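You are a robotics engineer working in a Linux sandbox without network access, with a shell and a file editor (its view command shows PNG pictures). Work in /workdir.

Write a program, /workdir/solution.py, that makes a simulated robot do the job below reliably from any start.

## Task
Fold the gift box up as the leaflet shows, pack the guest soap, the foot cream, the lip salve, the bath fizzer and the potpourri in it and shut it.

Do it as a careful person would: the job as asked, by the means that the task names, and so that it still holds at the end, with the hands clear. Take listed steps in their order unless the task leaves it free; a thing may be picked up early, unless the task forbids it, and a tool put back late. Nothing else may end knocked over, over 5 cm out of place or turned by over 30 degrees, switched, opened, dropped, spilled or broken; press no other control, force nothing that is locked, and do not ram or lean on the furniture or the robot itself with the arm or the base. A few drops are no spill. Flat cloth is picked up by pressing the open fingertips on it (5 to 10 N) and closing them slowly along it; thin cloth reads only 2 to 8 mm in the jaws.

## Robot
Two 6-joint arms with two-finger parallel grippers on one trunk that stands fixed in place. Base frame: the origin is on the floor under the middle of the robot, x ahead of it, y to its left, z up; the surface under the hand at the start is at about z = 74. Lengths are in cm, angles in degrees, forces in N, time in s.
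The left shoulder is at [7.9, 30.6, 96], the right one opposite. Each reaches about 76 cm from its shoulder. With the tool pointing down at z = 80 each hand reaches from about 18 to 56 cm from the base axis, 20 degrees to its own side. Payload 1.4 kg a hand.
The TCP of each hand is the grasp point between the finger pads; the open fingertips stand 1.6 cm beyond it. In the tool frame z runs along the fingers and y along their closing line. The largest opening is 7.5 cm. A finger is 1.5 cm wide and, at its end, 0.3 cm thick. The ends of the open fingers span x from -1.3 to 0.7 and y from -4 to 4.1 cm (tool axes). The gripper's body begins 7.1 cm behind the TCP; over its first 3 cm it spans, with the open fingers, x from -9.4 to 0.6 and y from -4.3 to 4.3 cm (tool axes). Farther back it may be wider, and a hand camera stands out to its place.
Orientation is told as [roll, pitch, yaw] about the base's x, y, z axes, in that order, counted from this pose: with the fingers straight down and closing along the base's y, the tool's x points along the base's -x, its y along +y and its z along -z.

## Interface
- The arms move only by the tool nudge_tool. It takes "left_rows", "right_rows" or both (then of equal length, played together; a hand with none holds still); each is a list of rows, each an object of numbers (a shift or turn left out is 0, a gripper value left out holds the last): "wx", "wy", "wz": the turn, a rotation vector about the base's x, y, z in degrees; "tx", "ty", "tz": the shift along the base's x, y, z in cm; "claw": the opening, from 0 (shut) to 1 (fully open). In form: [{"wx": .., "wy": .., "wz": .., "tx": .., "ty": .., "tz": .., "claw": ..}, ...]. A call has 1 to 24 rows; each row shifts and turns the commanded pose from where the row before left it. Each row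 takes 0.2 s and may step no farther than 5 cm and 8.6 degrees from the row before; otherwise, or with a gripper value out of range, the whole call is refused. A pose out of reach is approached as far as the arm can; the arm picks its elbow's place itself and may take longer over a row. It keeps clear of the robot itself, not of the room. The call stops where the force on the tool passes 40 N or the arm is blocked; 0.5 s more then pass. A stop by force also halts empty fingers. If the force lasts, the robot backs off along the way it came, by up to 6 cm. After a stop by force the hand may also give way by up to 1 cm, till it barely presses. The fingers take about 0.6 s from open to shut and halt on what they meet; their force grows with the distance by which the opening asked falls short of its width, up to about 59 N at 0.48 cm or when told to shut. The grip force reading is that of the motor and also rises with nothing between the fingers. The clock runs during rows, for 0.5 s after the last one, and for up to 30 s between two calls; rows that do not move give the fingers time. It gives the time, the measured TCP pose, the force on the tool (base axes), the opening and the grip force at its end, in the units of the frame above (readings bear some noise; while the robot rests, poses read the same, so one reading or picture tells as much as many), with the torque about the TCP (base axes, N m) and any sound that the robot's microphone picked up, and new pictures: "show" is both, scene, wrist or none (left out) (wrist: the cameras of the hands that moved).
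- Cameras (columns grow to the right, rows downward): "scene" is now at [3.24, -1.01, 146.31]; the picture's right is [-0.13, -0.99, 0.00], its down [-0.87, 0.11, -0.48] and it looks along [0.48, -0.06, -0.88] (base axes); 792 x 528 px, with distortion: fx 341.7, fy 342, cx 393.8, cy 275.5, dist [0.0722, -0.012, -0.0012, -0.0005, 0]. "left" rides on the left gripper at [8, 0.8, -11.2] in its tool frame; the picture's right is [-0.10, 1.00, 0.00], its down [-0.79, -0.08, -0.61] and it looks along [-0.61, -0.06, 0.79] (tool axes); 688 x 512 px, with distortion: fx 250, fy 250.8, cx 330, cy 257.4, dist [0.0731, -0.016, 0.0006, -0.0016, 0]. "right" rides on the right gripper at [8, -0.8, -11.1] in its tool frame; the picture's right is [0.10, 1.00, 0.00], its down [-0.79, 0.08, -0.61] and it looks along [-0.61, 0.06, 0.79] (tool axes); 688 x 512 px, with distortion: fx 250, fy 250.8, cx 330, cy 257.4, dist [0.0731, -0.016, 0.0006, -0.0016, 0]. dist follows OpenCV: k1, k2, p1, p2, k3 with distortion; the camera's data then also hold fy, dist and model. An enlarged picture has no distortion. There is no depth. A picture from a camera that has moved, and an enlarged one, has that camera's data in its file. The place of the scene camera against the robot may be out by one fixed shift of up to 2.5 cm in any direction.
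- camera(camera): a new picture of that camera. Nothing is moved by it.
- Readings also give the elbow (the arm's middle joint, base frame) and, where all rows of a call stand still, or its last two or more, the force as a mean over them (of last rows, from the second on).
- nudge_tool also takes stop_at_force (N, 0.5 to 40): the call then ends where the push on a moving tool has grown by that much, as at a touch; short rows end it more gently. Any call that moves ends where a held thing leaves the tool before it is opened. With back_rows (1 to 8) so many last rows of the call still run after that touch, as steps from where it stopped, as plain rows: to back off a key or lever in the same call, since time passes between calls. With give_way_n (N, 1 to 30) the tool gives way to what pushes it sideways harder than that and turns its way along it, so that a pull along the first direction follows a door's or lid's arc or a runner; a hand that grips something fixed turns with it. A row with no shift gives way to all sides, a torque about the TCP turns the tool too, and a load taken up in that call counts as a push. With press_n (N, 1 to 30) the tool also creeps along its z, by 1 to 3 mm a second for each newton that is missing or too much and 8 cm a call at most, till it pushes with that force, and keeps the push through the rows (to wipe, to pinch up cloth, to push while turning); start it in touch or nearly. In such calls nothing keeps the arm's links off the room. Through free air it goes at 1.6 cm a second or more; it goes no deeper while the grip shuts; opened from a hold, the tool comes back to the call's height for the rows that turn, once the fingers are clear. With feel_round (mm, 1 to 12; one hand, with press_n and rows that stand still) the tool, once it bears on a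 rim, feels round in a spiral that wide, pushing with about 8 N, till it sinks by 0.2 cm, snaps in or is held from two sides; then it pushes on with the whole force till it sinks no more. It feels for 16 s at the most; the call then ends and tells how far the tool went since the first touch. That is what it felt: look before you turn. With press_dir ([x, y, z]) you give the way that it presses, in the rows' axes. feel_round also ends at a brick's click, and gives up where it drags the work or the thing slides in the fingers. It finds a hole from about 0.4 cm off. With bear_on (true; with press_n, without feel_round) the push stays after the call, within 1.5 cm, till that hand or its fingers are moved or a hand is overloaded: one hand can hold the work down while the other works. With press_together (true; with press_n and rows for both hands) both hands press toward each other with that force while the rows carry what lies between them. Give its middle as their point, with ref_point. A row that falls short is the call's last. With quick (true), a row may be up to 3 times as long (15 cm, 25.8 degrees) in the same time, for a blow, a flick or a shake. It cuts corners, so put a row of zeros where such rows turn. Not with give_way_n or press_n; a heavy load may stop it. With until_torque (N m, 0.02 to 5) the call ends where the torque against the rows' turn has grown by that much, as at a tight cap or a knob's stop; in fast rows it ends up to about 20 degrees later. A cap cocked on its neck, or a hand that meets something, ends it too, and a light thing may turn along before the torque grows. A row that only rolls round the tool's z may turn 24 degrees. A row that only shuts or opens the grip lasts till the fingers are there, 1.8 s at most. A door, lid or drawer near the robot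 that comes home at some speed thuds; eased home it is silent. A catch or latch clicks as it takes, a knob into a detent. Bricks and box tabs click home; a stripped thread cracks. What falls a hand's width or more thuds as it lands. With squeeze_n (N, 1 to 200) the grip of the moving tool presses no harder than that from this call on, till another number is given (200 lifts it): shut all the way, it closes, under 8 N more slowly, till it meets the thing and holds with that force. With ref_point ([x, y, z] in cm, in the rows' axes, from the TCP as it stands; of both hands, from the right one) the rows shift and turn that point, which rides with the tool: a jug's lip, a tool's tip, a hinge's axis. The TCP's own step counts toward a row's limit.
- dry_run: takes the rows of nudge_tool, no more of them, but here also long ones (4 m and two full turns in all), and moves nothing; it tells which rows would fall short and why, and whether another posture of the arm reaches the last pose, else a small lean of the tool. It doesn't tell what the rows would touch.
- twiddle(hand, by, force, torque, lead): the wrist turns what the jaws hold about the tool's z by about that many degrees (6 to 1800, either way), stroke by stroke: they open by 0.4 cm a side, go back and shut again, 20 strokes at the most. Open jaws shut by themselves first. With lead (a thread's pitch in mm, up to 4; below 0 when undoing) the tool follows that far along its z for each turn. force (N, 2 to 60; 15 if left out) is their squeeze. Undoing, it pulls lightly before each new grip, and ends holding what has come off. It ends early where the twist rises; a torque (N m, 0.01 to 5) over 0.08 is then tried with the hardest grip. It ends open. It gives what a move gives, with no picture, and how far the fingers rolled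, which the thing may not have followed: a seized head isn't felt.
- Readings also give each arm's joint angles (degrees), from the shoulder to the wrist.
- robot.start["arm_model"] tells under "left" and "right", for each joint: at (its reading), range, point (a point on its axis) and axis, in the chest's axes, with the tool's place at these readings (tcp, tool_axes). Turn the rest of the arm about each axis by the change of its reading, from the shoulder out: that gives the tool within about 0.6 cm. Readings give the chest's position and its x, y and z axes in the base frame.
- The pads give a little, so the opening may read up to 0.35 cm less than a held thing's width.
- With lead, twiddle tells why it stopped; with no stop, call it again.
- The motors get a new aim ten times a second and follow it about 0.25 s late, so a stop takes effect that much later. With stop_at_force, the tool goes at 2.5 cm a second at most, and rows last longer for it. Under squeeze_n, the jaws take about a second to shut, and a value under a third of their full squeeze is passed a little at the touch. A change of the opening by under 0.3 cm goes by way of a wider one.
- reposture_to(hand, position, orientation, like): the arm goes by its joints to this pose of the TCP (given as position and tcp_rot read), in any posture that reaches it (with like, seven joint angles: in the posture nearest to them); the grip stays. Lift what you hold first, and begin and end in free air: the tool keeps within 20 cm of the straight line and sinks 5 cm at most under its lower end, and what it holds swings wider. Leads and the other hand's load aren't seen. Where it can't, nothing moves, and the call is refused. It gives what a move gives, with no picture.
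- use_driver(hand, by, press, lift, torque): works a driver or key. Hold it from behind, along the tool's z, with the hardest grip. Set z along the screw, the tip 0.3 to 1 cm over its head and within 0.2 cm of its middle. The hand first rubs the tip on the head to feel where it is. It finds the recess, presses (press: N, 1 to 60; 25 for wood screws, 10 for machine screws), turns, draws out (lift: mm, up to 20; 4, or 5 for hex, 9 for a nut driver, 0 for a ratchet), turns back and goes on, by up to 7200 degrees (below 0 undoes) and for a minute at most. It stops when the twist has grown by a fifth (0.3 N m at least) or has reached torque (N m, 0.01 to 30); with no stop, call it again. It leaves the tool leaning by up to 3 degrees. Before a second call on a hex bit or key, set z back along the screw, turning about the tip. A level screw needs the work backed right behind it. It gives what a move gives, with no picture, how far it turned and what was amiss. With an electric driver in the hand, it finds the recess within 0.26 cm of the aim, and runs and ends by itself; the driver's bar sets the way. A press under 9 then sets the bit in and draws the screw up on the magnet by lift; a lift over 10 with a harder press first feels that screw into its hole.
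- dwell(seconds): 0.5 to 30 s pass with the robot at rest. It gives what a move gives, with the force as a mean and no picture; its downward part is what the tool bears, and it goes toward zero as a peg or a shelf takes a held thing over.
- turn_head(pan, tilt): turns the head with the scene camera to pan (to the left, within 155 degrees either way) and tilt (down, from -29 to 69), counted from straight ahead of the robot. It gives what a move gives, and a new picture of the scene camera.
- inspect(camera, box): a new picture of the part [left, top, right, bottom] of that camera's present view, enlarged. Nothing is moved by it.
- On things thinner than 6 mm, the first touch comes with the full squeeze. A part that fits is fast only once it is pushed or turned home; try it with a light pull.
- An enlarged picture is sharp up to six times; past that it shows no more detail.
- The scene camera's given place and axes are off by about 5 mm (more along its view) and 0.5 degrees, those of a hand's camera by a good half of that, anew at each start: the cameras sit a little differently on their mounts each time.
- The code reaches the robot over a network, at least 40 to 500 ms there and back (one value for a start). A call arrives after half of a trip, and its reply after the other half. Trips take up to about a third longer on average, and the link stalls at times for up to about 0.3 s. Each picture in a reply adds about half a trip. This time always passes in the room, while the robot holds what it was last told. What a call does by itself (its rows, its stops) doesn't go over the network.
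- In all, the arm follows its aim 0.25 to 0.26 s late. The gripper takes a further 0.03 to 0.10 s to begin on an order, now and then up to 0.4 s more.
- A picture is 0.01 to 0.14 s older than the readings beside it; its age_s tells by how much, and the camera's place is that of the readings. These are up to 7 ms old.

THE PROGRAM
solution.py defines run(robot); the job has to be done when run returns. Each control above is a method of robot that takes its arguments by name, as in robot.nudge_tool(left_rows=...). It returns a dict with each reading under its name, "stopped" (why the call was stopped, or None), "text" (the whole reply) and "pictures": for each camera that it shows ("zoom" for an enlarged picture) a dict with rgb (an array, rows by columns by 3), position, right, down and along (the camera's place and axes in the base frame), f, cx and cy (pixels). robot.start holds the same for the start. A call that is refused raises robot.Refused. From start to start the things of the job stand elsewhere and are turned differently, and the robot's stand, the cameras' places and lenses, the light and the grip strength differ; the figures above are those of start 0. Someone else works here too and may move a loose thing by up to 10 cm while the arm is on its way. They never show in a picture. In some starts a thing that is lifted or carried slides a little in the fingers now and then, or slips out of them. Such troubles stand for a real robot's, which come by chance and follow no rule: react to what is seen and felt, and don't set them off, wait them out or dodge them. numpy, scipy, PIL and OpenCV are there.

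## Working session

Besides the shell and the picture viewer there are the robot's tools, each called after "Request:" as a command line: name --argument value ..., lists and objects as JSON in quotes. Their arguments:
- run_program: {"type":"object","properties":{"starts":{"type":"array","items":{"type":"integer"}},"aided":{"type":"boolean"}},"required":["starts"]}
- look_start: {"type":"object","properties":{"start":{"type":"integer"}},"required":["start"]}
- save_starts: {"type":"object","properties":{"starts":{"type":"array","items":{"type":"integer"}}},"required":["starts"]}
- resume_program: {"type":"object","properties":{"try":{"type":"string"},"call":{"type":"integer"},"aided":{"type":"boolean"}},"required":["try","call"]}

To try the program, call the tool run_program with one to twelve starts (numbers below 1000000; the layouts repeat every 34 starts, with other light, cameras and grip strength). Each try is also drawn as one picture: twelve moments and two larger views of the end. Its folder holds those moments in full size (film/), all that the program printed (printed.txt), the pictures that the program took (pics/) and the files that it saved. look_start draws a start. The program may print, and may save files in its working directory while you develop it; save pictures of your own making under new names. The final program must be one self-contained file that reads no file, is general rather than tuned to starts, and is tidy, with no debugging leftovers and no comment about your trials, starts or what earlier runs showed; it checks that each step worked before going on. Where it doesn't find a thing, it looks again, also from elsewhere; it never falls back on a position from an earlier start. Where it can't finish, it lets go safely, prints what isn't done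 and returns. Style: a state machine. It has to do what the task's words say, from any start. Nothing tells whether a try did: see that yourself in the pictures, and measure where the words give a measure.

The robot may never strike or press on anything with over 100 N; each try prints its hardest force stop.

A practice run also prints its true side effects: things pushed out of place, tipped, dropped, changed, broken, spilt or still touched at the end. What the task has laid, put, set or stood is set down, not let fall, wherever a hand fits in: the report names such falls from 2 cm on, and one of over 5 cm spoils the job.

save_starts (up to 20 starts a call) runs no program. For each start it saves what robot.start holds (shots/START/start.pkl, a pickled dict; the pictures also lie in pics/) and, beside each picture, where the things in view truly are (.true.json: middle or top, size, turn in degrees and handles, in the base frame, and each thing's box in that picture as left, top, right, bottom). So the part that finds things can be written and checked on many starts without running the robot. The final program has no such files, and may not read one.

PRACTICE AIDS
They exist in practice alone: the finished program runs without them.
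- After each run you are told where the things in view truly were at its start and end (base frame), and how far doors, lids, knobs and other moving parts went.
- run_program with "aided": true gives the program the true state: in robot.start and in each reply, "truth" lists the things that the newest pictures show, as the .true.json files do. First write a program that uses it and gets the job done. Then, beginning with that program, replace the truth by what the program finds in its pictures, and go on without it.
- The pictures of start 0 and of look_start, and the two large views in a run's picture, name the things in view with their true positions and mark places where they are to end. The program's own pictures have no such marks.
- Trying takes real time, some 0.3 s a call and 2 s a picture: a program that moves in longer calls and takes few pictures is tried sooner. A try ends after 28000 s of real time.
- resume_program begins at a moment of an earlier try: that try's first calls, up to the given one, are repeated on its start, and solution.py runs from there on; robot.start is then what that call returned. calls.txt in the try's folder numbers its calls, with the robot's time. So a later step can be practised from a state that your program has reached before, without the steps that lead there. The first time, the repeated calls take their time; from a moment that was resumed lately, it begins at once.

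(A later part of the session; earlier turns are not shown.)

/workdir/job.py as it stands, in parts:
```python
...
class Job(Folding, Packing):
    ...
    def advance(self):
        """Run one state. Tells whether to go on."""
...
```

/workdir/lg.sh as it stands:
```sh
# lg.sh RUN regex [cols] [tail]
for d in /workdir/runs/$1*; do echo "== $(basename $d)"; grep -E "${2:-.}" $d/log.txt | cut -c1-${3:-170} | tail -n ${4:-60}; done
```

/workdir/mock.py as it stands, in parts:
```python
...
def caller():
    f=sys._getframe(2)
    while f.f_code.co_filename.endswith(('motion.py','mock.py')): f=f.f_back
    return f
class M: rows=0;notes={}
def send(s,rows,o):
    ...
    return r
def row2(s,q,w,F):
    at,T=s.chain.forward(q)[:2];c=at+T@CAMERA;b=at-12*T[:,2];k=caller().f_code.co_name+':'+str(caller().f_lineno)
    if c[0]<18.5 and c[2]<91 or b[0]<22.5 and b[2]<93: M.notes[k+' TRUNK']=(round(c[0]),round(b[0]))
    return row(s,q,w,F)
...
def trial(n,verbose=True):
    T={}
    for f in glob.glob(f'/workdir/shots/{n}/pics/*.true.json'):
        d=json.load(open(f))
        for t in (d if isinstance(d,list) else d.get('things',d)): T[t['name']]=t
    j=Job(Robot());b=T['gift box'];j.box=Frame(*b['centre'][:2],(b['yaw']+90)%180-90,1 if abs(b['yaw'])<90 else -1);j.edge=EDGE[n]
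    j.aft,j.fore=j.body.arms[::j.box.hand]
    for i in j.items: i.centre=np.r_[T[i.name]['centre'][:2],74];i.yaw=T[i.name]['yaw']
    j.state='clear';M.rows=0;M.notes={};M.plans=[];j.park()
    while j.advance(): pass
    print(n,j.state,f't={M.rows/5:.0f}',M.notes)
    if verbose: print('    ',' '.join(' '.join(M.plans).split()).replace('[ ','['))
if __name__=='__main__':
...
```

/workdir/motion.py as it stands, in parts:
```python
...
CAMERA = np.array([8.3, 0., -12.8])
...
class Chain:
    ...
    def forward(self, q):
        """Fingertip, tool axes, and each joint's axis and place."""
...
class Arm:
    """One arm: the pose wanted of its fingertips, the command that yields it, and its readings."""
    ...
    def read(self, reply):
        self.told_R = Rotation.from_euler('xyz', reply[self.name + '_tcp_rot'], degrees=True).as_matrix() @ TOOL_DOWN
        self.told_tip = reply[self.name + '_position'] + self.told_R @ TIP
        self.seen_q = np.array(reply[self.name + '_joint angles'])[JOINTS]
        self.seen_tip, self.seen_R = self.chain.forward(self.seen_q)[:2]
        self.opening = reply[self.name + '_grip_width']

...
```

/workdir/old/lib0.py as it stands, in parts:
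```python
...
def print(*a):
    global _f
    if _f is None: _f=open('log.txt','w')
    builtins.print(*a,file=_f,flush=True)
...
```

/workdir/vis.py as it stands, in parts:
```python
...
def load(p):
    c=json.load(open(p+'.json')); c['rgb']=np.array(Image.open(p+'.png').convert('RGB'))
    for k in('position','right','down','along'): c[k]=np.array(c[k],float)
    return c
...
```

```bash
cd /workdir && sed -n '/=== square_sides/,$p' runs/054_start1/log.txt | cut -c1-190 | head -75
```

```text
=== square_sides call 153 t 274
[155] LOOK [36.6 1.4 -0.4] err [0.3 0.3 0.6] share 0.92
MEAS Ns:68/78? Nfe:0/-1 Nbe:-1/-0 Fs:76/78? Ffe:0/-1? Fbe:0/-1?
[159] push_over:101 r[-12.4 -3.8 8.3] e[-0. 0.2 0.1] F[0 -2 1] w0.00 box[36.2 1.1 -1.]
[161] push_over:102 r[-6. -4. 2.5] e[0.1 -0. 0.4] F[-11 -2 16] w0.00 GAP0.5 Ns=143 Nfe=-17 Nbe=-17
[163] push_over:104 box[36.3 1.1 0.] Ns=148 Nfe=-35 Nbe=-35
[164] push_over:105 r[-10.5 -4. 10.2] e[-0. -0. -0.1] F[0 -1 -3] w0.00 GAP3.0 Ns=88 Nfe=-16 Nbe=-16
[166] rise:60 l[1.9 5.9 10.] e[-0.1 -0.1 0.] F[0 0 -4] w0.00 GAP3.0
=== square_sides call 167 t 312
[169] LOOK [36.6 1.4 -0.2] err [0.3 0.3 -0.2] share 0.89
MEAS Ns:88/88? Nfe:-17/-16 Nbe:-16/-16 Fs:77/78? Ffe:0/-1? Fbe:0/-1?
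[173] push_over:101 l[11.8 3.8 8.6] e[0.2 -0.2 0.4] F[-10 6 1] w0.00
[175] push_over:102 l[6. 4.2 1.9] e[-0.1 0.2 -0.1] F[9 -1 12] w0.00 Fs=140 Ffe=-11 Fbe=-11
[177] push_over:104 Fs=144 Ffe=-20 Fbe=-20
[178] push_over:105 l[10.4 4. 10.2] e[-0.1 -0. -0.] F[-1 1 -3] w0.00 Fs=85 Ffe=-7 Fbe=-7
=== square_sides call 181 t 351
[183] LOOK [36.7 1.4 0.2] err [0.4 0.3 0.2] share 0.88
MEAS Ns:88/88? Nfe:-17/-16 Nbe:-16/-16 Fs:85/85? Ffe:-7/-7? Fbe:-7/-7?
=== ears call 183 t 356
[185] LOOK [36.7 1.4 0.2] err [0.4 0.3 0.2] share 0.93
MEAS Ns:88/88? Nfe:-17/-16 Nbe:-16/-16 Fs:85/85? Ffe:-6/-7? Fbe:-7/-7?
[188] press:78 r[-0.4 -5.6 0.6] e[-0.4 -0.1 -0.1] F[-1 0 18] w0.00 box[36.3 1.2 0.]
[189] turn_ear:118 l[9.6 12.3 9.2] e[-0. -0.1 0.2] F[-4 3 0] w4.54
[191] turn_ear:119 l[9.6 12.1 3.2] e[-0. -0.3 0.3] F[0 0 2] w4.54
[193] grip:109 l[8.7 12.3 2.7] e[0. -0.2 -0.2] F[6 -3 0] w0.20 Fs=90 Fbe=-0
[195] turn_ear:121 l[6.2 6. 2.8] e[-0.8 0.5 -0.1] r[1 1 -6] F[6 -1 0] w0.24 box[36.1 1.1 2.] Fbe=142
[197] turn_ear:122 Fs=88
[198] turn_ear:123 l[4.6 9. 2.8] e[-0.3 0.2 -0.1] F[-2 3 1] w0.20 Fbe=88
[200] release:115 l[4.9 8.9 9.8] e[-0.1 0.1 -0.1] F[0 0 -3] w2.52 Fs=86 Fbe=82
[202] turn_ear:118 l[-9.9 11.3 9.1] e[-0.1 -0.3 0.1] F[4 -2 0] w4.52
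[204] turn_ear:119 l[-10. 11.4 3.] e[-0.2 -0.1 0.1] F[-1 0 2] w4.52
[206] grip:109 l[-7.9 11.9 3.] e[-0.2 0.3 0.1] F[-4 1 2] w0.20 box[36.2 1.1 2.] Ns=91 Nbe=22
[208] turn_ear:121 l[-6.2 6.5 3.1] e[1.1 0.4 0.2] r[-2 1 6] F[8 1 0] w0.22 GAP0.5 box[36.6 1.5 -3.] Nbe=144
[210] turn_ear:122
[211] turn_ear:123 l[-4.9 9.1 3.1] e[0.7 0.3 0.2] F[3 1 0] w0.20 box[36.4 1.4 -2.] Nbe=90
[213] release:115 l[-5.6 9. 10.] e[0.1 0.2 0.1] F[0 1 -3] w2.52 Ns=88 Nbe=83
=== ears call 216 t 420
[218] LOOK [36.8 1.7 -1.2] err [0.4 0.3 0.8] share 0.87
MEAS Ns:88/88? Nfe:-17/-16 Nbe:1/83 Fs:85/85? Ffe:-6/-7? Fbe:82/82?
[221] press:78 r[-0.4 -5.5 0.6] e[-0.4 -0. -0.] F[-1 -2 19] w0.00 box[36.5 1.5 -1.]
[222] turn_ear:118 l[-9. 11.6 9.] e[0.1 -0.2 0.] F[3 0 1] w4.52
[224] turn_ear:119 l[-9.1 11.7 2.9] e[-0.1 -0.1 0.] F[-1 0 3] w4.52
[226] grip:109 l[-7.5 11.5 3.1] e[0.1 -0.2 0.2] F[-3 1 1] w0.00
PRINT ears: the card is not in the jaws
[228] release:115 l[-7.6 11.6 7.9] e[0. -0. 0.] F[0 -1 -4] w2.00
[232] release:115 r[-2.2 -7.4 4.7] e[-0.1 0. -0.] F[1 2 -2] w2.00
=== ears call 237 t 459
[239] LOOK [36.9 1.8 -1.1] err [0.4 0.3 -0.1] share 0.90
MEAS Ns:88/88? Nfe:-17/-16 Nbe:1/83 Fs:85/85? Ffe:-6/-7? Fbe:82/82?
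[243] turn_ear:118 l[-9. 11.8 9.2] e[0.1 -0. 0.2] F[-2 1 1] w4.50 box[36.6 1.5 -1.]
[245] turn_ear:119 l[-9. 11.7 3.] e[0. -0.1 0.1] F[0 1 1] w4.50
[247] grip:109 l[-7.6 11.5 3.] e[0. -0.1 0.1] F[-4 1 1] w0.00
PRINT ears: the card is not in the jaws
[249] release:115 l[-7.6 11.5 7.9] e[0. -0.1 0.] F[1 0 -3] w2.00
[251] rise:60 l[-7.6 11.5 14.1] e[0. -0.1 0.1] F[0 -1 -3] w2.00 box[36.6 1.6 -1.]
[253] release:115 r[-2.1 -7.3 4.8] e[-0. 0.2 0.] F[2 2 -3] w2.00
=== ears call 258 t 495
[260] LOOK [37. 1.9 -1.] err [0.4 0.3 -0.] share 0.90
MEAS Ns:88/88? Nfe:-17/-16 Nbe:2/83 Fs:85/85? Ffe:-6/-7? Fbe:82/82?
[263] press:78 r[-0.4 -5.6 0.6] e[-0.4 -0.1 -0.1] F[-2 -1 18] w0.00 box[36.7 1.7 -1.]
[264] turn_ear:118 l[-9. 11.8 9.] e[0. -0. 0.] F[0 0 3] w4.50
[266] turn_ear:119 l[-8.9 11.7 2.9] e[0.1 -0.1 0.] F[0 0 3] w4.50
[268] grip:109 l[-7.5 11.5 3.] e[0.1 -0.2 0.1] F[-4 1 0] w0.00
PRINT ears: the card is not in the jaws
[270] release:115 l[-7.5 11.5 7.9] e[0.1 -0.1 0.] F[0 0 -3] w2.00
[274] release:115 r[-2.1 -7.3 4.7] e[-0. 0.2 -0.] F[2 2 -3] w2.00
=== ears call 279 t 530
[281] LOOK [37.1 2. -0.8] err [0.4 0.3 0.2] share 0.90
MEAS Ns:88/88? Nfe:-17/-16 Nbe:1/83 Fs:85/85? Ffe:-6/-7? Fbe:82/82?
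[284] press:78 r[-0.4 -5.5 0.6] e[-0.4 0. -0.] F[-1 -2 18] w0.00 box[36.8 1.8 -1.]
[285] turn_ear:118 l[-8.8 11.7 9.2] e[0.2 -0.1 0.2] F[1 1 3] w4.50
[287] turn_ear:119 l[-8.9 11.7 2.9] e[0.2 -0.1 0.] F[0 0 3] w4.50
[289] grip:109 l[-7.5 11.5 3.] e[0.1 -0.2 0.1] F[-3 0 1] w0.00
PRINT ears: the card is not in the jaws
[291] release:115 l[-7.6 11.5 8.] e[0.1 -0.1 0.1] F[0 0 -3] w2.00
```

```bash
cd /workdir && ls runs/054_start1/pics | tail -12; ls runs/054_start1/*.pkl | xargs -n1 basename | tr '\n' ' '; sh lg.sh 054 '===|PRINT|!!|GAP[01]' 200 60 | grep -v -E "survey|calibrate|clear|jaws"
```

```text
221_zoom.json
221_zoom.png
257_zoom.json
257_zoom.png
280_zoom.json
280_zoom.png
302_zoom.json
302_zoom.png
324_zoom.json
324_zoom.png
347_zoom.json
347_zoom.png
state_000_survey0.pkl state_004_calibrate0.pkl state_044_clear0.pkl state_060_clear1.pkl state_076_clear2.pkl state_076_drag0.pkl state_090_drag1.pkl state_092_near_side0.pkl state_122_far_side0.pkl state_153_square_sides0.pkl state_167_square_sides1.pkl state_181_square_sides2.pkl state_183_ears0.pkl state_216_ears1.pkl state_237_ears2.pkl state_258_ears3.pkl state_279_ears4.pkl state_300_ears5.pkl state_321_ears6.pkl == 054_start0
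=== drag call 76 t 117
=== drag call 86 t 135
=== near_side call 88 t 139
=== far_side call 115 t 181
=== square_sides call 146 t 236
[154] push_over:102 r[-5.9 -4.1 2.5] e[0.2 -0.1 0.4] F[-11 -3 16] w0.00 GAP1.5 Ns=143 Nfe=-17 Nbe=-17
=== square_sides call 160 t 271
=== square_sides call 174 t 306
=== ears call 176 t 311
[188] turn_ear:121 l[6. 6.3 2.6] e[-1. 0.8 -0.3] r[1 1 -10] F[0 0 1] w0.22 box[37.2 2.4 2.] Fs=88 Fbe=139 !!['stopped in row 22 (right hand): the force on the tool passed its limit at 40 N (the readin
PRINT ears: stopped in row 22 (right hand): the force on the tool passed its limit at 40 N (the readings are from after the stop); the commanded pose is now the measured one
[190] release:115 l[6.2 6.1 7.4] e[0.2 -0.1 -0.1] F[-3 1 -3] w2.21 GAP1.5 box[37.2 2.4 1.] Fs=75 Fbe=74
=== ears call 200 t 351
[227] turn_ear:121 l[-3.9 7.3 3.] e[3.4 1.1 0.1] r[-1 -5 14] F[15 8 -1] w0.22 GAP1.0 box[38.2 2.5 -10.] Ns=85 Nbe=126
=== ears call 235 t 406
=== ears call 256 t 439
=== ears call 277 t 469
=== ears call 298 t 499
=== ears call 319 t 530
=== END ears call 319 t 530 Ns=85 Fs=80 Nfe=-15 Ffe=-7 Nbe=73 Fbe=86 fw=1 top=1 in=-0 bw=0 lid=-0 Nw=1 Fw=1 flap=0
== 054_start1
=== drag call 76 t 136
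=== drag call 90 t 157
=== near_side call 92 t 161
=== far_side call 122 t 211
=== square_sides call 153 t 274
[161] push_over:102 r[-6. -4. 2.5] e[0.1 -0. 0.4] F[-11 -2 16] w0.00 GAP0.5 Ns=143 Nfe=-17 Nbe=-17
=== square_sides call 167 t 312
=== square_sides call 181 t 351
=== ears call 183 t 356
[208] turn_ear:121 l[-6.2 6.5 3.1] e[1.1 0.4 0.2] r[-2 1 6] F[8 1 0] w0.22 GAP0.5 box[36.6 1.5 -3.] Nbe=144
=== ears call 216 t 420
=== ears call 237 t 459
=== ears call 258 t 495
=== ears call 279 t 530
=== ears call 300 t 566
=== ears call 321 t 602
=== END ears call 321 t 602 Ns=88 Fs=85 Nfe=-16 Ffe=-7 Nbe=83 Fbe=82 fw=0 top=1 in=0 bw=0 lid=-0 Nw=1 Fw=1 flap=0
== 054_start4
=== drag call 76 t 130
PRINT drag: the box is out of reach
=== drag call 92 t 165
=== drag call 107 t 183
=== near_side call 109 t 187
=== far_side call 138 t 233
=== square_sides call 169 t 292
[177] push_over:102 r[-6. -3.9 2.6] e[0. 0.1 0.5] F[-12 -2 16] w0.00 GAP1.0 Ns=143 Nfe=-17 Nbe=-17
=== square_sides call 183 t 329
=== square_sides call 197 t 366
=== ears call 199 t 370
[224] turn_ear:121 l[-5.8 7.2 3.] e[1.5 1. 0.1] r[0 -2 11] F[-6 4 2] w0.21 GAP0.0 box[37.3 2.8 -4.] Ns=88 Nbe=138 !!['stopped in row 22 (right hand): the force on the tool passed its limit at 40 N (th
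PRINT ears: stopped in row 22 (right hand): the force on the tool passed its limit at 40 N (the readings are from after the stop) (hand on the other arm); the commanded pose is now the measured one
[232] rise:60 r[2. -4.1 12.] e[4.2 3.3 -2.] r[6 -7 1] F[4 2 -13] w2.00 GAP0.5 !!['row 4 (row 4: the arm would meet the other arm; short by 0.4 cm and 0.0 degrees)']
=== ears call 236 t 437
=== ears call 257 t 470
=== ears call 278 t 504
=== ears call 299 t 537
=== ears call 320 t 570
=== ears call 341 t 604
=== END ears call 341 t 604 Ns=88 Fs=85 Nfe=-15 Ffe=-11 Nbe=72 Fbe=79 fw=0 top=1 in=-0 bw=0 lid=-0 Nw=0 Fw=1 flap=0
== 054_start6
=== drag call 90 t 140
=== drag call 110 t 160
=== near_side call 112 t 163
[117] catch:43 r[-11.3 -4.8 7.] e[0.3 -0.2 0.5] F[1 0 -1] w7.44 GAP0.0 !!['row 17 (row 17: the arm would meet the other arm; short by 0.6 cm and 1.0 degrees)']
PRINT near_side: row 17 (row 17: the arm would meet the other arm; short by 0.6 cm and 1.0 degrees)
[119] release:115 r[-11.2 -4.8 7.] e[0.6 -0.4 -5.] F[-1 -2 1] w7.44 GAP0.0 !!['row 5 (row 5: the arm would meet the other arm; short by 2.2 cm and 1.0 degrees)']
=== near_side call 126 t 190
[131] catch:43 r[-10.8 -4.6 6.7] e[0.8 -0. 0.2] F[-1 -2 2] w7.44 GAP0.0 !!['row 17 (row 17: the arm would meet the other arm; short by 0.6 cm and 1.0 degrees)']
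PRINT near_side: row 17 (row 17: the arm would meet the other arm; short by 0.6 cm and 1.0 degrees)
[133] release:115 r[-10.8 -4.4 6.7] e[0.6 -0.3 -4.9] F[-2 -3 2] w7.44 GAP0.0 !!['row 5 (row 5: the arm would meet the other arm; short by 2.3 cm and 1.0 degrees)']
=== near_side call 140 t 217
[145] catch:43 r[-11.5 -4.4 6.3] e[0.1 0.1 -0.2] F[-1 -2 1] w7.44 GAP0.0
=== far_side call 169 t 258
=== square_sides call 200 t 314
[208] push_over:102 r[-6.1 -4.1 2.2] e[-0. -0.1 0.2] F[-12 -2 18] w0.00 GAP1.5 Ns=144 Nfe=-18 Nbe=-18
=== square_sides call 214 t 348
=== square_sides call 228 t 383
=== ears call 230 t 388
[255] turn_ear:121 l[-4.1 6. 4.3] e[3.2 -0.1 1.4] r[-3 -5 13] F[10 6 5] w0.16 GAP1.5 box[40.2 2.8 -7.] Ns=87 Nbe=132
=== ears call 263 t 443
=== ears call 284 t 476
=== ears call 305 t 507
=== ears call 326 t 537
=== ears call 347 t 567
=== ears call 368 t 597
=== END ears call 368 t 597 Ns=88 Fs=85 Nfe=-17 Ffe=-10 Nbe=76 Fbe=78 fw=0 top=0 in=0 bw=0 lid=-0 Nw=0 Fw=1 flap=0
== 054_start7
=== drag call 76 t 119
=== drag call 86 t 136
=== near_side call 88 t 140
=== far_side call 118 t 183
=== square_sides call 149 t 239
[157] push_over:102 l[-5.9 -3.8 2.6] e[0.2 0.2 0.5] F[-11 -3 15] w0.00 GAP1.5 Ns=143 Nfe=-18 Nbe=-17
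=== square_sides call 163 t 274
=== square_sides call 177 t 310
=== ears call 179 t 314
[204] turn_ear:121 r[-6.6 7. 3.] e[0.7 0.9 0.1] r[0 -2 -6] F[8 2 -1] w0.23 GAP1.5 box[37.3 -2.2 3.] Nbe=144
=== ears call 212 t 370
=== ears call 233 t 404
=== ears call 254 t 435
=== ears call 275 t 466
=== ears call 296 t 496
=== ears call 317 t 528
=== END ears call 317 t 528 Ns=88 Fs=84 Nfe=-16 Ffe=-1 Nbe=82 Fbe=85 fw=0 top=1 in=0 bw=0 lid=-0 Nw=1 Fw=1 flap=0
```

View /workdir/runs/054_start1/pics/257_zoom.png

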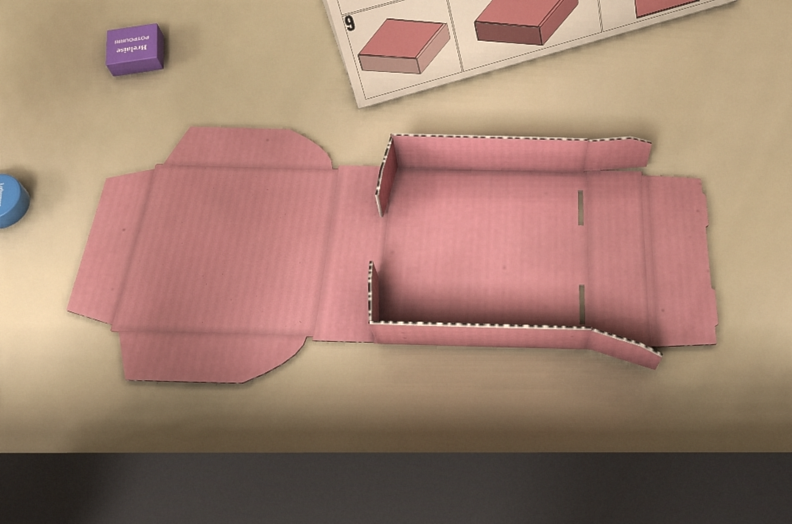

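```bash
cd /workdir && sed -n '/=== ears call 176/,/=== ears call 235/p' runs/054_start0/log.txt | cut -c1-170; grep -n -A14 "^def ear\|^def hold" old/steps.py | cut -c1-230 | head -50
```

```text
=== ears call 176 t 311
[178] LOOK [36.8 1.7 -0.4] err [-0.5 -0.7 0.6] share 0.97
MEAS Ns:86/88? Nfe:-16/-15 Nbe:-14/-15 Fs:87/85? Ffe:-7/-7? Fbe:-7/-7?
[181] press:78 r[-0.7 -5.9 0.5] e[-0.7 -0.4 -0.1] F[-4 -3 20] w0.00 box[37.3 2.5 -1.]
[182] turn_ear:118 l[9.9 12.4 9.2] e[0.2 0. 0.2] F[-10 5 -1] w4.48 box[37.4 2.5 -1.]
[184] turn_ear:119 l[9.6 12.3 2.8] e[-0.1 -0.1 -0.1] F[0 0 0] w4.48
[186] grip:109 l[8.6 12.5 2.5] e[-0. -0. -0.4] F[7 -3 1] w0.19 Fbe=-0
[188] turn_ear:121 l[6. 6.3 2.6] e[-1. 0.8 -0.3] r[1 1 -10] F[0 0 1] w0.22 box[37.2 2.4 2.] Fs=88 Fbe=139 !!['stopped in row 22 (right hand): the force on the tool passed
PRINT ears: stopped in row 22 (right hand): the force on the tool passed its limit at 40 N (the readings are from after the stop); the commanded pose is now the measured 
[190] release:115 l[6.2 6.1 7.4] e[0.2 -0.1 -0.1] F[-3 1 -3] w2.21 GAP1.5 box[37.2 2.4 1.] Fs=75 Fbe=74
[194] release:115 r[3.5 -2.2 9.9] e[5.7 5.2 5.2] r[11 -12 1] F[3 4 -3] w2.00 GAP2.5
=== ears call 200 t 351
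[202] LOOK [36.8 1.7 2.1] err [-0.4 -0.7 1.1] share 0.81
MEAS Ns:86/88? Nfe:-16/-15 Nbe:-14/-15 Fs:77/75? Ffe:-6/-7? Fbe:72/72?
[206] turn_ear:118 l[6.2 9.9 9.2] e[0.9 -0.6 0.2] F[-2 1 0] w4.51
[208] turn_ear:118 l[5.3 10.2 8.3] e[-0.1 -0.3 -0.7] F[7 -4 1] w4.51
[210] turn_ear:119 l[5. 10.3 2.9] e[-0.3 -0.1 -0.] F[-2 1 2] w4.51
[212] grip:109 l[4.9 9.9 2.8] e[-0.2 -0.1 -0.1] F[0 3 3] w0.24 box[37.3 2.4 1.]
[214] turn_ear:121 l[5.5 6.9 2.1] e[-2.1 1.6 -0.8] r[6 2 -2] F[2 -3 0] w0.24 box[37.1 3.2 13.] Fs=82 Fbe=149
[216] turn_ear:122 box[37. 3.2 13.]
[217] turn_ear:123 l[4.3 9.4 2.6] e[-0.7 0.6 -0.3] F[-4 4 1] w0.22 box[37.9 2.6 7.] Fs=80 Fbe=86
[219] release:115 l[4.8 8.8 9.5] e[-0.1 -0. -0.4] F[0 0 -2] w2.51
[221] turn_ear:118 l[-10. 11.5 8.7] e[-0.2 -0.1 -0.3] F[6 -1 -1] w4.51
[223] turn_ear:119 l[-10.1 11.5 2.6] e[-0.3 -0.1 -0.3] F[0 1 2] w4.51
[225] grip:109 l[-7.7 11.8 2.7] e[-0.1 0.1 -0.2] F[-4 3 1] w0.19 box[37.8 2.5 7.] Nbe=25
[227] turn_ear:121 l[-3.9 7.3 3.] e[3.4 1.1 0.1] r[-1 -5 14] F[15 8 -1] w0.22 GAP1.0 box[38.2 2.5 -10.] Ns=85 Nbe=126
[229] turn_ear:122
[230] turn_ear:123 l[-4.1 9.5 3.] e[1.6 0.7 0.1] r[1 -4 -1] F[5 2 1] w0.22 box[37.3 2.5 -4.] Nbe=86
[232] release:115 l[-5.8 9.2 9.6] e[-0.2 0.4 -0.3] F[0 1 -3] w2.51 Nbe=73
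[234] rise:60 r[-0.3 -4.8 10.4] e[-0.3 0.7 0.4] F[1 2 -3] w0.00 box[37.4 2.6 -4.]
=== ears call 235 t 406
39:def hold(b,arm,f,p,N=14,lean=20,F=0*UP):
40-    P=f.at(p);d=unit((P-arm.points[0])*[1,1,0])
41-    R=tool_axes(d*sind(lean)-UP*cosd(lean),-d)
42-    b.travel({arm:Aim(P+8*UP,R,0)})
43-    b.move({arm:[Aim(P+1.3*UP)]})
44-    b.move({arm:[Aim(P+.4*UP),Aim(force=-N*UP+f.axes@F)]},step=.4)
45-def unhold(b,arm,h=8): b.move({arm:[Aim(force=0*UP),Aim(arm.tip+h*UP)]})
46-park=lambda a:Aim([28,36*a.side,94],TOOL_DOWN)
47:def ear(b,arm,f,sx,sy,side,flip,b0,top,rho,u=3.0,a0=-25):
48-    up=sx*X*cosd(side)+UP*sind(side);inn=-sx*X*sind(side)+UP*cosd(side)
49-    C=np.array([8.66*sx,8.82*sy,.15])
50-    def P(be,u,w=None,turn=None):
51-        d=lambda a:sy*Y*cosd(a)+inn*sind(a)
52-        return f.aim(C+up*u+d(be)*rho,-up,flip*d(be if turn is None else turn),w)
53-    b.travel({arm:P(a0,9,4.5,b0)})
54-    b.move({arm:[P(a0,u,4.5,b0),STAY,P(b0,u,0),STAY,STAY]},step=1.2);b.st('grip',[arm],f)
55-    b.move({arm:[P(e,u) for e in np.linspace(b0,top,12)[1:]]});b.hear(b.robot.dwell(seconds=3));b.st('top',[arm],f)
56-    b.move({arm:[P(e,u) for e in np.linspace(top,90,5)[1:]]+[Aim(width=2.5),STAY,P(90,9)]});b.st('rest',[arm],f)
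57-
58-def front(b,arm,f):
59-    n=Fold(b,arm,f,-Y,-X,.9*X,22);at=n.catch(19.85,10.7,5);out=-Y
60-    b.move({arm:[at(30,10,.3,.5,6,-4*out+UP),at(50,5,.3,0,4,-3*out+UP)]},step=.8);n.st('50')
61-    b.move({arm:[at(70,0,.3,0,3,-2.5*out),at(88,0,.5,0,3,-2.5*out)]},step=.8);n.st('88')
```

```bash
cd /workdir && ls runs/054_start0/film/ && python3 - <<'E'
import pickle,numpy as np
np.set_printoptions(suppress=True,precision=1)
from motion import *
s=pickle.load(open('shots/0/start.pkl','rb'))
a=Arm(s,'left');tip,R,ax,p=a.chain.forward(a.q)
print((p-tip)@R);print(ax@R);print(p)
E
```

```text
00_0s.png
01_17s.png
02_48s.png
03_72s.png
04_96s.png
05_123s.png
06_164s.png
07_209s.png
08_269s.png
09_334s.png
10_439s.png
11_530s.png
[[ 24.9  -9.    6. ]
 [ 23.   -8.4   1.9]
 [ 20.   -7.2 -24.3]
 [ -4.1   0.1 -25.6]
 [ -7.9   1.1 -18.2]
 [ -4.1  -0.  -14.7]]
[[-0.  -0.   1. ]
 [ 0.3  1.   0. ]
 [ 0.3  1.   0. ]
 [ 0.3  1.   0. ]
 [-1.   0.3 -0. ]
 [ 0.  -0.  -1. ]]
[[  6.   30.   91.9]
 [  7.9  30.6  96. ]
 [ 10.9  31.5 122.2]
 [ 35.   38.8 123.6]
 [ 38.8  40.  116.2]
 [ 35.   38.9 112.7]]
```

View /workdir/runs/054_start0/film.png

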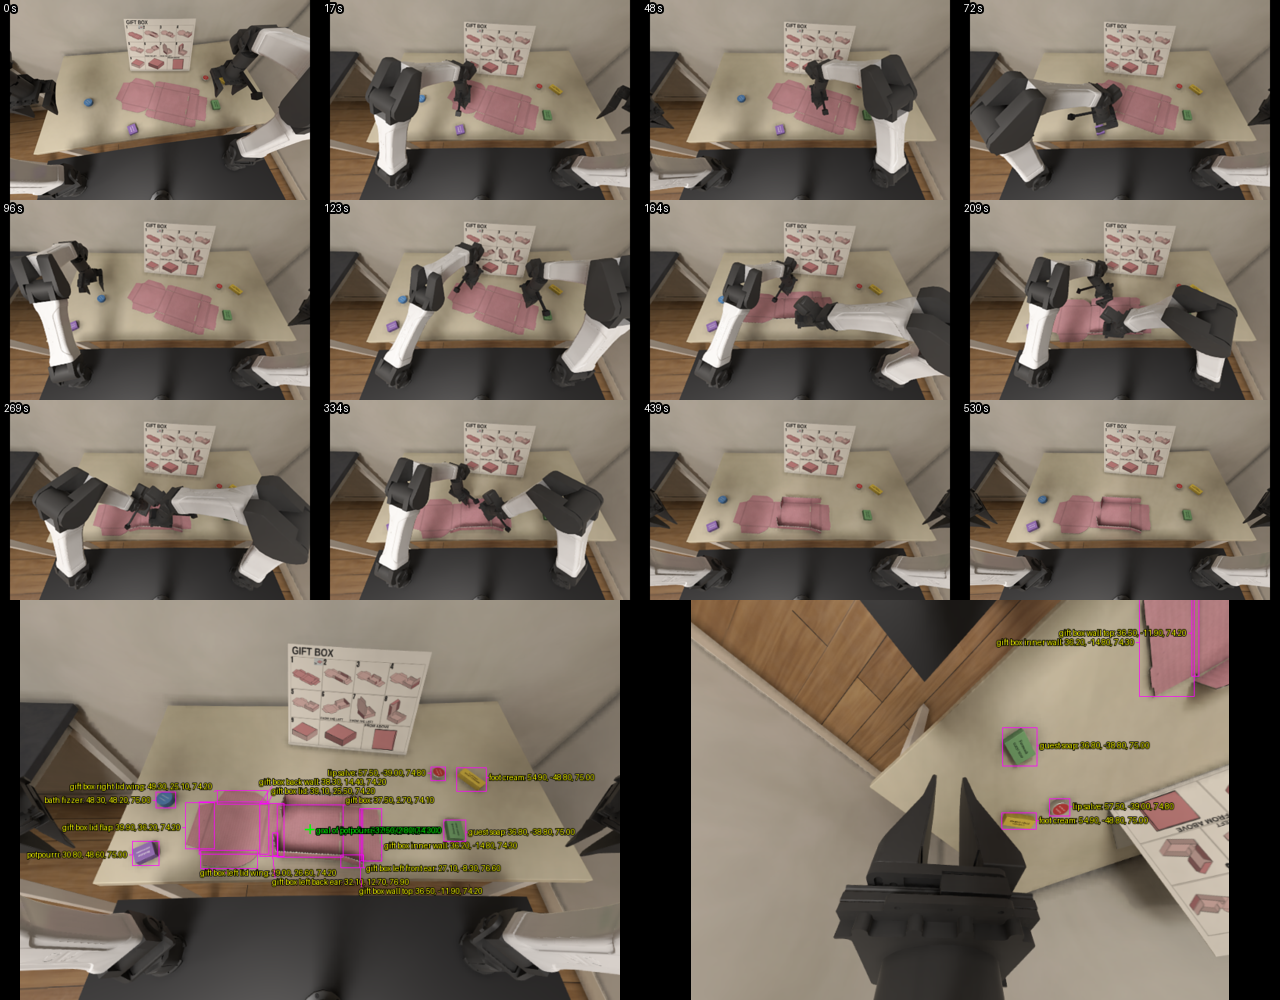

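```bash
cd /workdir && python3 - <<'E'
s=open('mock.py').read()
s=s.replace("def row2(s,q,w,F):\n","""def spheres(a,q):
    at,T,_,p=a.chain.forward(q);L=lambda u,v,r,n:[np.r_[x,r] for x in np.linspace(u,v,n)];t=lambda *v:at+T@v
    o=L(p[2],p[3],5.5,8)+L(p[3],t(-4.1,0,-18.2),5,3)+L(p[4],p[4],4,1)+L(t(-4.1,0,-18.2),t(-4.1,0,-12),3.8,3)
    for y in(-2.7,2.7): o+=L(t(-7.6,y,-10.2),t(-.6,y,-10.2),2,3)
    o+=L(t(0,0,0),t(-4,0,-7),1.5,4)+L(t(0,0,-13),t(*CAMERA),1.2,3)+L(t(*CAMERA),t(*CAMERA),2.8,1)
    return np.array(o)
NAME=['fore']*8+['j4']*3+['j5']+['j6']*3+['body']*6+['fing']*4+['cam']*4
def row2(s,q,w,F):
    o=[a for a in M.job.body.arms if a is not s][0];A,B=spheres(s,q),spheres(o,o.q)
    D=np.linalg.norm(A[:,None,:3]-B[:,:3],axis=2)-A[:,3:]-B[:,3];i,j=np.unravel_index(D.argmin(),D.shape);k=M.job.state[:6]+'.'+caller().f_code.co_name+s.name[0]
    if D.min()<M.gaps.get(k,(M.lim,))[0]: M.gaps[k]=(round(float(D.min()),1),NAME[i]+'-'+NAME[j],caller().f_lineno)
""")
s=s.replace("class M: rows=0;notes={}","class M: rows=0;notes={};gaps={};lim=9")
s=s.replace("j.state='clear';","M.job=j;M.gaps={};j.state='clear';")
s=s.replace("    if verbose:","    print('  gaps',' '.join(f'{k}:{v[2]}={v[0]}{v[1]}' for k,v in M.gaps.items()))\n    if verbose:")
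s=s.replace("while j.advance(): pass","while j.advance():\n        if not verbose and j.state in('hand_over','pack'): j.state={'pack':'shut'}.get(j.state,'lid')")
open('mock.py','w').write(s)
E
python3 mock.py q 1 6 | grep gaps; sh lg.sh 054_start[16] 'GAP' 200 60 | sed -E 's/ e\[.*GAP/ GAP/' | cut -c1-60
```

```text
  gaps near_s.catchr:54=5.2fore-fore far_si.catchl:54=5.7fore-j5 far_si.parkr:63=7.6body-body square.push_overr:105=1.3body-body square.risel:60=2.9j4-body square.parkl:63=5.5j4-j5 square.push_overl:102=2.5body-body square.riser:60=5.3body-body ears.turn_earl:121=-0.9body-body ears.gripl:109=6.9cam-body ears.releasel:115=5.3body-body ears.riser:60=5.3body-body ears.parkl:63=7.3body-j5 ears.turn_earr:121=-0.9body-body ears.gripr:109=6.7cam-j4 ears.releaser:115=5.2body-body ears.risel:60=5.2body-body front.raise_frontr:140=0.7body-body front.risel:60=5.4body-body front.roll_frontr:154=5.1body-body front.releaser:115=5.4body-body lock.parkl:63=8.7body-body lid.raise_lidl:198=4.4cam-fore flap.turn_flapl:236=3.4j5-j5 shut.shut_lidl:261=8.5body-body
  gaps near_s.catchr:43=3.7j5-fore near_s.lift_sider:62=8.3body-fore far_si.catchl:54=5.7fore-j5 far_si.parkr:63=7.6body-body square.push_overr:102=1.2body-body square.risel:60=2.7j4-body square.parkl:63=5.5j4-j5 square.push_overl:102=2.4body-body square.riser:60=5.5body-body ears.turn_earl:121=-0.9body-body ears.gripl:109=6.9body-body ears.releasel:115=5.3body-body ears.riser:60=5.3body-body ears.parkl:63=7.6body-j5 ears.turn_earr:121=-0.9body-body ears.gripr:109=6.4cam-j4 ears.releaser:115=5.2body-body ears.risel:60=5.2body-body front.raise_frontr:140=0.6body-body front.risel:60=5.4body-body front.roll_frontr:154=5.0body-body front.releaser:115=5.3body-body lock.parkl:63=8.6body-body lid.raise_lidl:198=4.4cam-fore flap.turn_flapl:236=3.7j5-j5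 shut.shut_lidl:261=8.5body-body
== 054_start1
[161] push_over:102 r[-6. -4. 2.5] GAP0.5 Ns=143 Nfe=-17 Nbe
[164] push_over:105 r[-10.5 -4. 10.2] GAP3.0 Ns=88 Nfe=-16 N
[166] rise:60 l[1.9 5.9 10.] GAP3.0
[208] turn_ear:121 l[-6.2 6.5 3.1] GAP0.5 box[36.6 1.5 -3.] 
== 054_start6
[117] catch:43 r[-11.3 -4.8 7.] GAP0.0 !!['row 17 (row 17: t
[119] release:115 r[-11.2 -4.8 7.] GAP0.0 !!['row 5 (row 5: 
[131] catch:43 r[-10.8 -4.6 6.7] GAP0.0 !!['row 17 (row 17: 
[133] release:115 r[-10.8 -4.4 6.7] GAP0.0 !!['row 5 (row 5:
[145] catch:43 r[-11.5 -4.4 6.3] GAP0.0
[208] push_over:102 r[-6.1 -4.1 2.2] GAP1.5 Ns=144 Nfe=-18 N
[211] push_over:105 r[-10.4 -4.1 9.8] GAP2.5 Ns=88 Nfe=-17 N
[213] rise:60 l[1.9 5.9 10.] GAP3.0
[255] turn_ear:121 l[-4.1 6. 4.3] GAP1.5 box[40.2 2.8 -7.] N
```

```bash
cd /workdir && sed -n '/=== drag call 76/,/=== square_sides/p' runs/054_start4/log.txt | cut -c1-170
```

```text
=== drag call 76 t 130
[78] LOOK [49.8 -8.2 -23.8] err [-0.3 -0.4 0.2] share 0.87
[82] slide:94 l[-21.5 21.8 0.3] F[8 -1 8] w0.00 r[-8.5 -7.7 0.7] F[8 2 10] w0.00 box[41.8 -0.5 -11.]
[83] slide:94 l[-21.5 21.8 0.3] e[1.1 -0.2 0.1] F[7 -1 9] w0.00 r[-8.5 -7.7 0.7] e[1. 0.1 0.5] F[6 0 11] w0.00
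[84] LOOK [41.4 -1.1 -10.7] err [-0.4 -0.6 0.3] share 0.72
[85] slide:94 l[-13.8 20.6 0.3] e[0.9 -0.5 0.1] F[6 1 8] w0.00 r[-1.8 -10. 0.7] e[0.9 0.3 0.5] F[5 1 11] w0.00 box[39.3 1.1 -5.]
[86] LOOK [38.9 0.6 -4.1] err [-0.4 -0.5 0.9] share 0.68
PRINT drag: the box is out of reach
[87] release:115 l[-10.3 20.9 5.2] e[-0.2 -0.3 0.] F[1 -1 -3] w2.00
[89] release:115 r[-1.7 -11.8 5.1] e[-0.1 -0.2 -0.1] F[0 -1 -3] w2.00 box[39.2 1.3 -5.]
=== drag call 92 t 165
[94] LOOK [38.8 0.8 -4.4] err [-0.4 -0.5 0.6] share 0.87
[98] slide:94 l[-1.3 20.3 0.3] e[1. 0.2 0.1] r[0 -3 0] F[6 3 7] w0.00 r[0. -11.7 0.6] e[-0.2 0.6 0.4] F[1 5 11] w0.00 box[39. 1.2 -4.]
[99] LOOK [38.6 0.7 -3.8] err [-0.4 -0.5 0.2] share 0.72
[100] slide:94 l[-2.9 19.5 0.3] e[1. 0.1 0.1] F[6 1 8] w0.00 r[0.1 -11.9 0.7] e[-0.3 1. 0.4] F[1 6 12] w0.00 box[38.6 1. -3.]
[102] LOOK [38.2 0.4 -2.] err [-0.4 -0.6 1.] share 0.73
[103] slide:94 l[-2.3 19.7 0.4] e[1.7 0.3 0.1] r[1 -4 0] F[6 1 7] w0.00 r[0. -11.8 0.6] e[-0.5 1.3 0.4] F[2 5 11] w0.00 box[38.6 0.9 -2.]
[105] LOOK [38.2 0.4 -1.7] err [-0.4 -0.5 0.3] share 0.73
[106] slide:99 l[-2.2 19.7 9.4] e[-0.1 -0. 0.] F[0 0 -1] w0.00 r[-0.2 -11.6 9.5] e[-0.2 0.1 -0.1] F[-1 -2 -3] w0.00
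=== drag call 107 t 183
[109] LOOK [38.2 0.4 -1.7] err [-0.4 -0.5 0.3] share 0.88
=== near_side call 109 t 187
[110] LOOK [38.2 0.4 -1.7] err [-0.4 -0.5 0.3] share 0.88
[114] catch:43 r[-11.8 -5. 6.3] e[-0.2 -0.4 -0.2] F[-4 -7 1] w7.50
[116] catch:44 r[-11.7 -4.5 1.6] e[-0.1 0.1 0.1] F[1 1 2] w7.50
[118] catch:45 r[-9.5 -5. 0.3] e[-0.2 -0.5 -0.] F[-8 -5 2] w7.50 box[38.8 0.6 -1.]
[120] catch:54 r[-8.5 -4.9 2.7] e[-0.5 -1. -0.6] F[-5 -3 -3] w7.50 box[39.3 0.3 2.]t6 Ns=2 Fs=6 bw=2
[122] lift_side:62 r[-6.4 -4.3 11.3] e[0.5 -0.5 0.] F[-4 -3 -5] w6.06 box[40.4 0.2 2.]t28 Ns=4 Fs=28 bw=9 Fw=3
[124] lift_side:63 r[-6.7 -4.1 10.9] e[-0.6 -0.3 -0.1] F[-2 0 2] w3.56 box[40.6 0. 3.]t30
[126] lift_side:64 r[-7.1 -3.8 10.7] e[0.6 0. 0.5] F[1 4 -1] w0.23 box[40.2 0.2 2.]t26 Ns=37 Fs=26 bw=7
[128] rise:60 l[11.2 7. 6.] e[-0.3 0. 0.] F[-3 2 -3] w0.00 box[41. 0.4 1.]t24 Fs=17 bw=-1
[130] near_side:137 l[7.4 21.9 15.9] e[-0.1 -0.1 -0.1] F[6 -2 0] w0.00
[132] roll_side:73 r[-7.6 -2.8 3.8] e[1.1 0.2 1.2] r[0 -3 0] F[-2 -2 6] w0.21 box[39.7 0.7 -1.]t1 Ns=88 fw=2
[134] roll_side:74 r[-7. -3. 2.9] e[0.2 -0. 1.1] F[-2 -1 3] w0.21 box[37.8 0.2 -2.] Ns=136 Fs=12
[136] roll_side:75 Nfe=-2 Nbe=-2
[137] roll_side:76 r[-9.4 -3.1 3.9] e[-0.1 -0.1 -0.1] F[3 3 -2] w0.20 box[38.4 0. -2.]t1 Ns=79 bw=0
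[138] release:115 r[-10.9 -6.2 11.2] e[-0.1 -0.2 -0.] F[1 5 -2] w2.00 box[38.4 0. -2.]
=== far_side call 138 t 233
[140] LOOK [38.1 -0.6 -1.8] err [-0.3 -0.6 0.2] share 0.70
MEAS Ns:77/78?
[141] take_wall:88 r[-10.8 -0. 9.] e[-0.1 -0. -0.1] F[1 1 3] w5.01
[142] grip:109 r[-9.1 -0. 2.4] e[0.1 -0. -0.] F[1 2 3] w0.21 box[38.2 0.1 -2.] Ns=84
[143] carry:104 r[-12.5 2.2 2.5] e[0.3 0. -0.] F[3 2 -2] w0.21 box[35.1 2.5 -1.]
[144] far_side:150 r[-8.3 -0. 2.5] e[0.9 -0. 0.] F[-2 -2 -1] w0.21 box[35.4 2.5 -2.] Ns=83
[145] LOOK [35.4 1.9 -0.2] err [0. -0.6 1.8] share 0.49
[146] catch:43 l[11.7 7.4 6.7] e[0.1 -0.2 0.2] F[-11 6 0] w7.47 box[35.4 2.5 -1.]
[148] catch:44 l[11.4 7.3 1.8] e[-0.2 -0.2 0.3] F[1 0 2] w7.47
[150] catch:45 l[9.2 7.4 0.5] e[-0.1 -0.2 0.2] F[9 -3 3] w7.49 box[35.3 2.5 -1.]
[152] catch:54 l[6.8 6.9 3.3] e[-1. 0.1 -0.] F[6 -1 -2] w7.49 box[33.7 2.9 1.]t6 Ns=92
[154] lift_side:62 l[4.5 6.9 11.5] e[-2.1 0.1 0.2] r[1 4 1] F[5 0 -1] w5.99 box[33. 2.8 1.]t30 Ns=114 Fs=15 bw=-2
[156] lift_side:63 l[4. 6.7 12.9] e[-0.5 -0.1 0.2] F[8 -1 1] w3.55 box[32.4 2.6 1.]t36 Ns=121 Fs=17
[158] lift_side:64 l[4.8 6.7 13.] e[-1.3 -0.1 0.8] F[-4 1 0] w0.21 box[32.8 2.5 1.]t35 Fs=36
[160] release:115 r[-10.5 -1.4 6.2] e[-0.1 0. 0.] F[2 4 -1] w3.02 box[32.8 2.7 1.]t41 Ns=77 Fs=29 fw=-0 bw=0
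[164] park:63 r[21.9 -45. 25.] e[-0.1 0. -0.] F[3 -1 0] w3.02 box[32.7 2.7 1.]t41
[165] roll_side:73 l[9.1 6.2 3.4] e[-1.1 0.2 0.9] F[6 -2 4] w0.21 box[36.3 2.1 1.] Fs=88
[166] roll_side:74 l[9. 5.7 2.6] e[0.4 -0.3 0.8] F[2 0 4] w0.21 box[38.6 1.7 -1.]t1 Fs=137 Fbe=-2
[167] roll_side:75 box[38.5 1.7 -1.]t1 Ffe=-4 Fbe=-4
[168] roll_side:76 l[10.5 6. 4.1] e[-0.2 0. 0.1] F[-8 1 -1] w0.20 box[37. 2. -1.]t2 Fs=76 Ffe=-1 Fbe=-1
[169] release:115 l[11.9 9. 10.7] e[-0.4 -0. -0.5] F[-5 1 -2] w2.00 box[37. 2. -1.]
=== square_sides call 169 t 292
```

```bash
cd /workdir && head -5 runs/054_start1/calls.txt | cut -c1-150; grep -c inspect runs/054_start1/calls.txt; ls runs/054_start1/pics/*zoom.png | wc -l; grep inspect runs/054_start1/calls.txt | tail -7 | cut -c1-100; cat runs/054_start1/pics/257_zoom.json | head -c 600
```

```text
1 2.0 s nudge_tool
2 3.5 s turn_head
3 4.1 s inspect
4 5.7 s turn_head
5 6.3 s inspect
27
27
183 356.7 s inspect
185 359.1 s inspect
218 424.5 s inspect
239 460.5 s inspect
260 496.2 s inspect
281 531.8 s inspect
302 567.4 s inspect
{"position": [3.5, 0.01, 146.49], "right": [0.0005, -1.0, 0.0], "down": [-0.8658, -0.0004, -0.5003], "along": [0.5003, 0.0002, -0.8658], "f": 867.4, "cx": 517.4, "cy": 179.0, "age_s": 0.031}
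```

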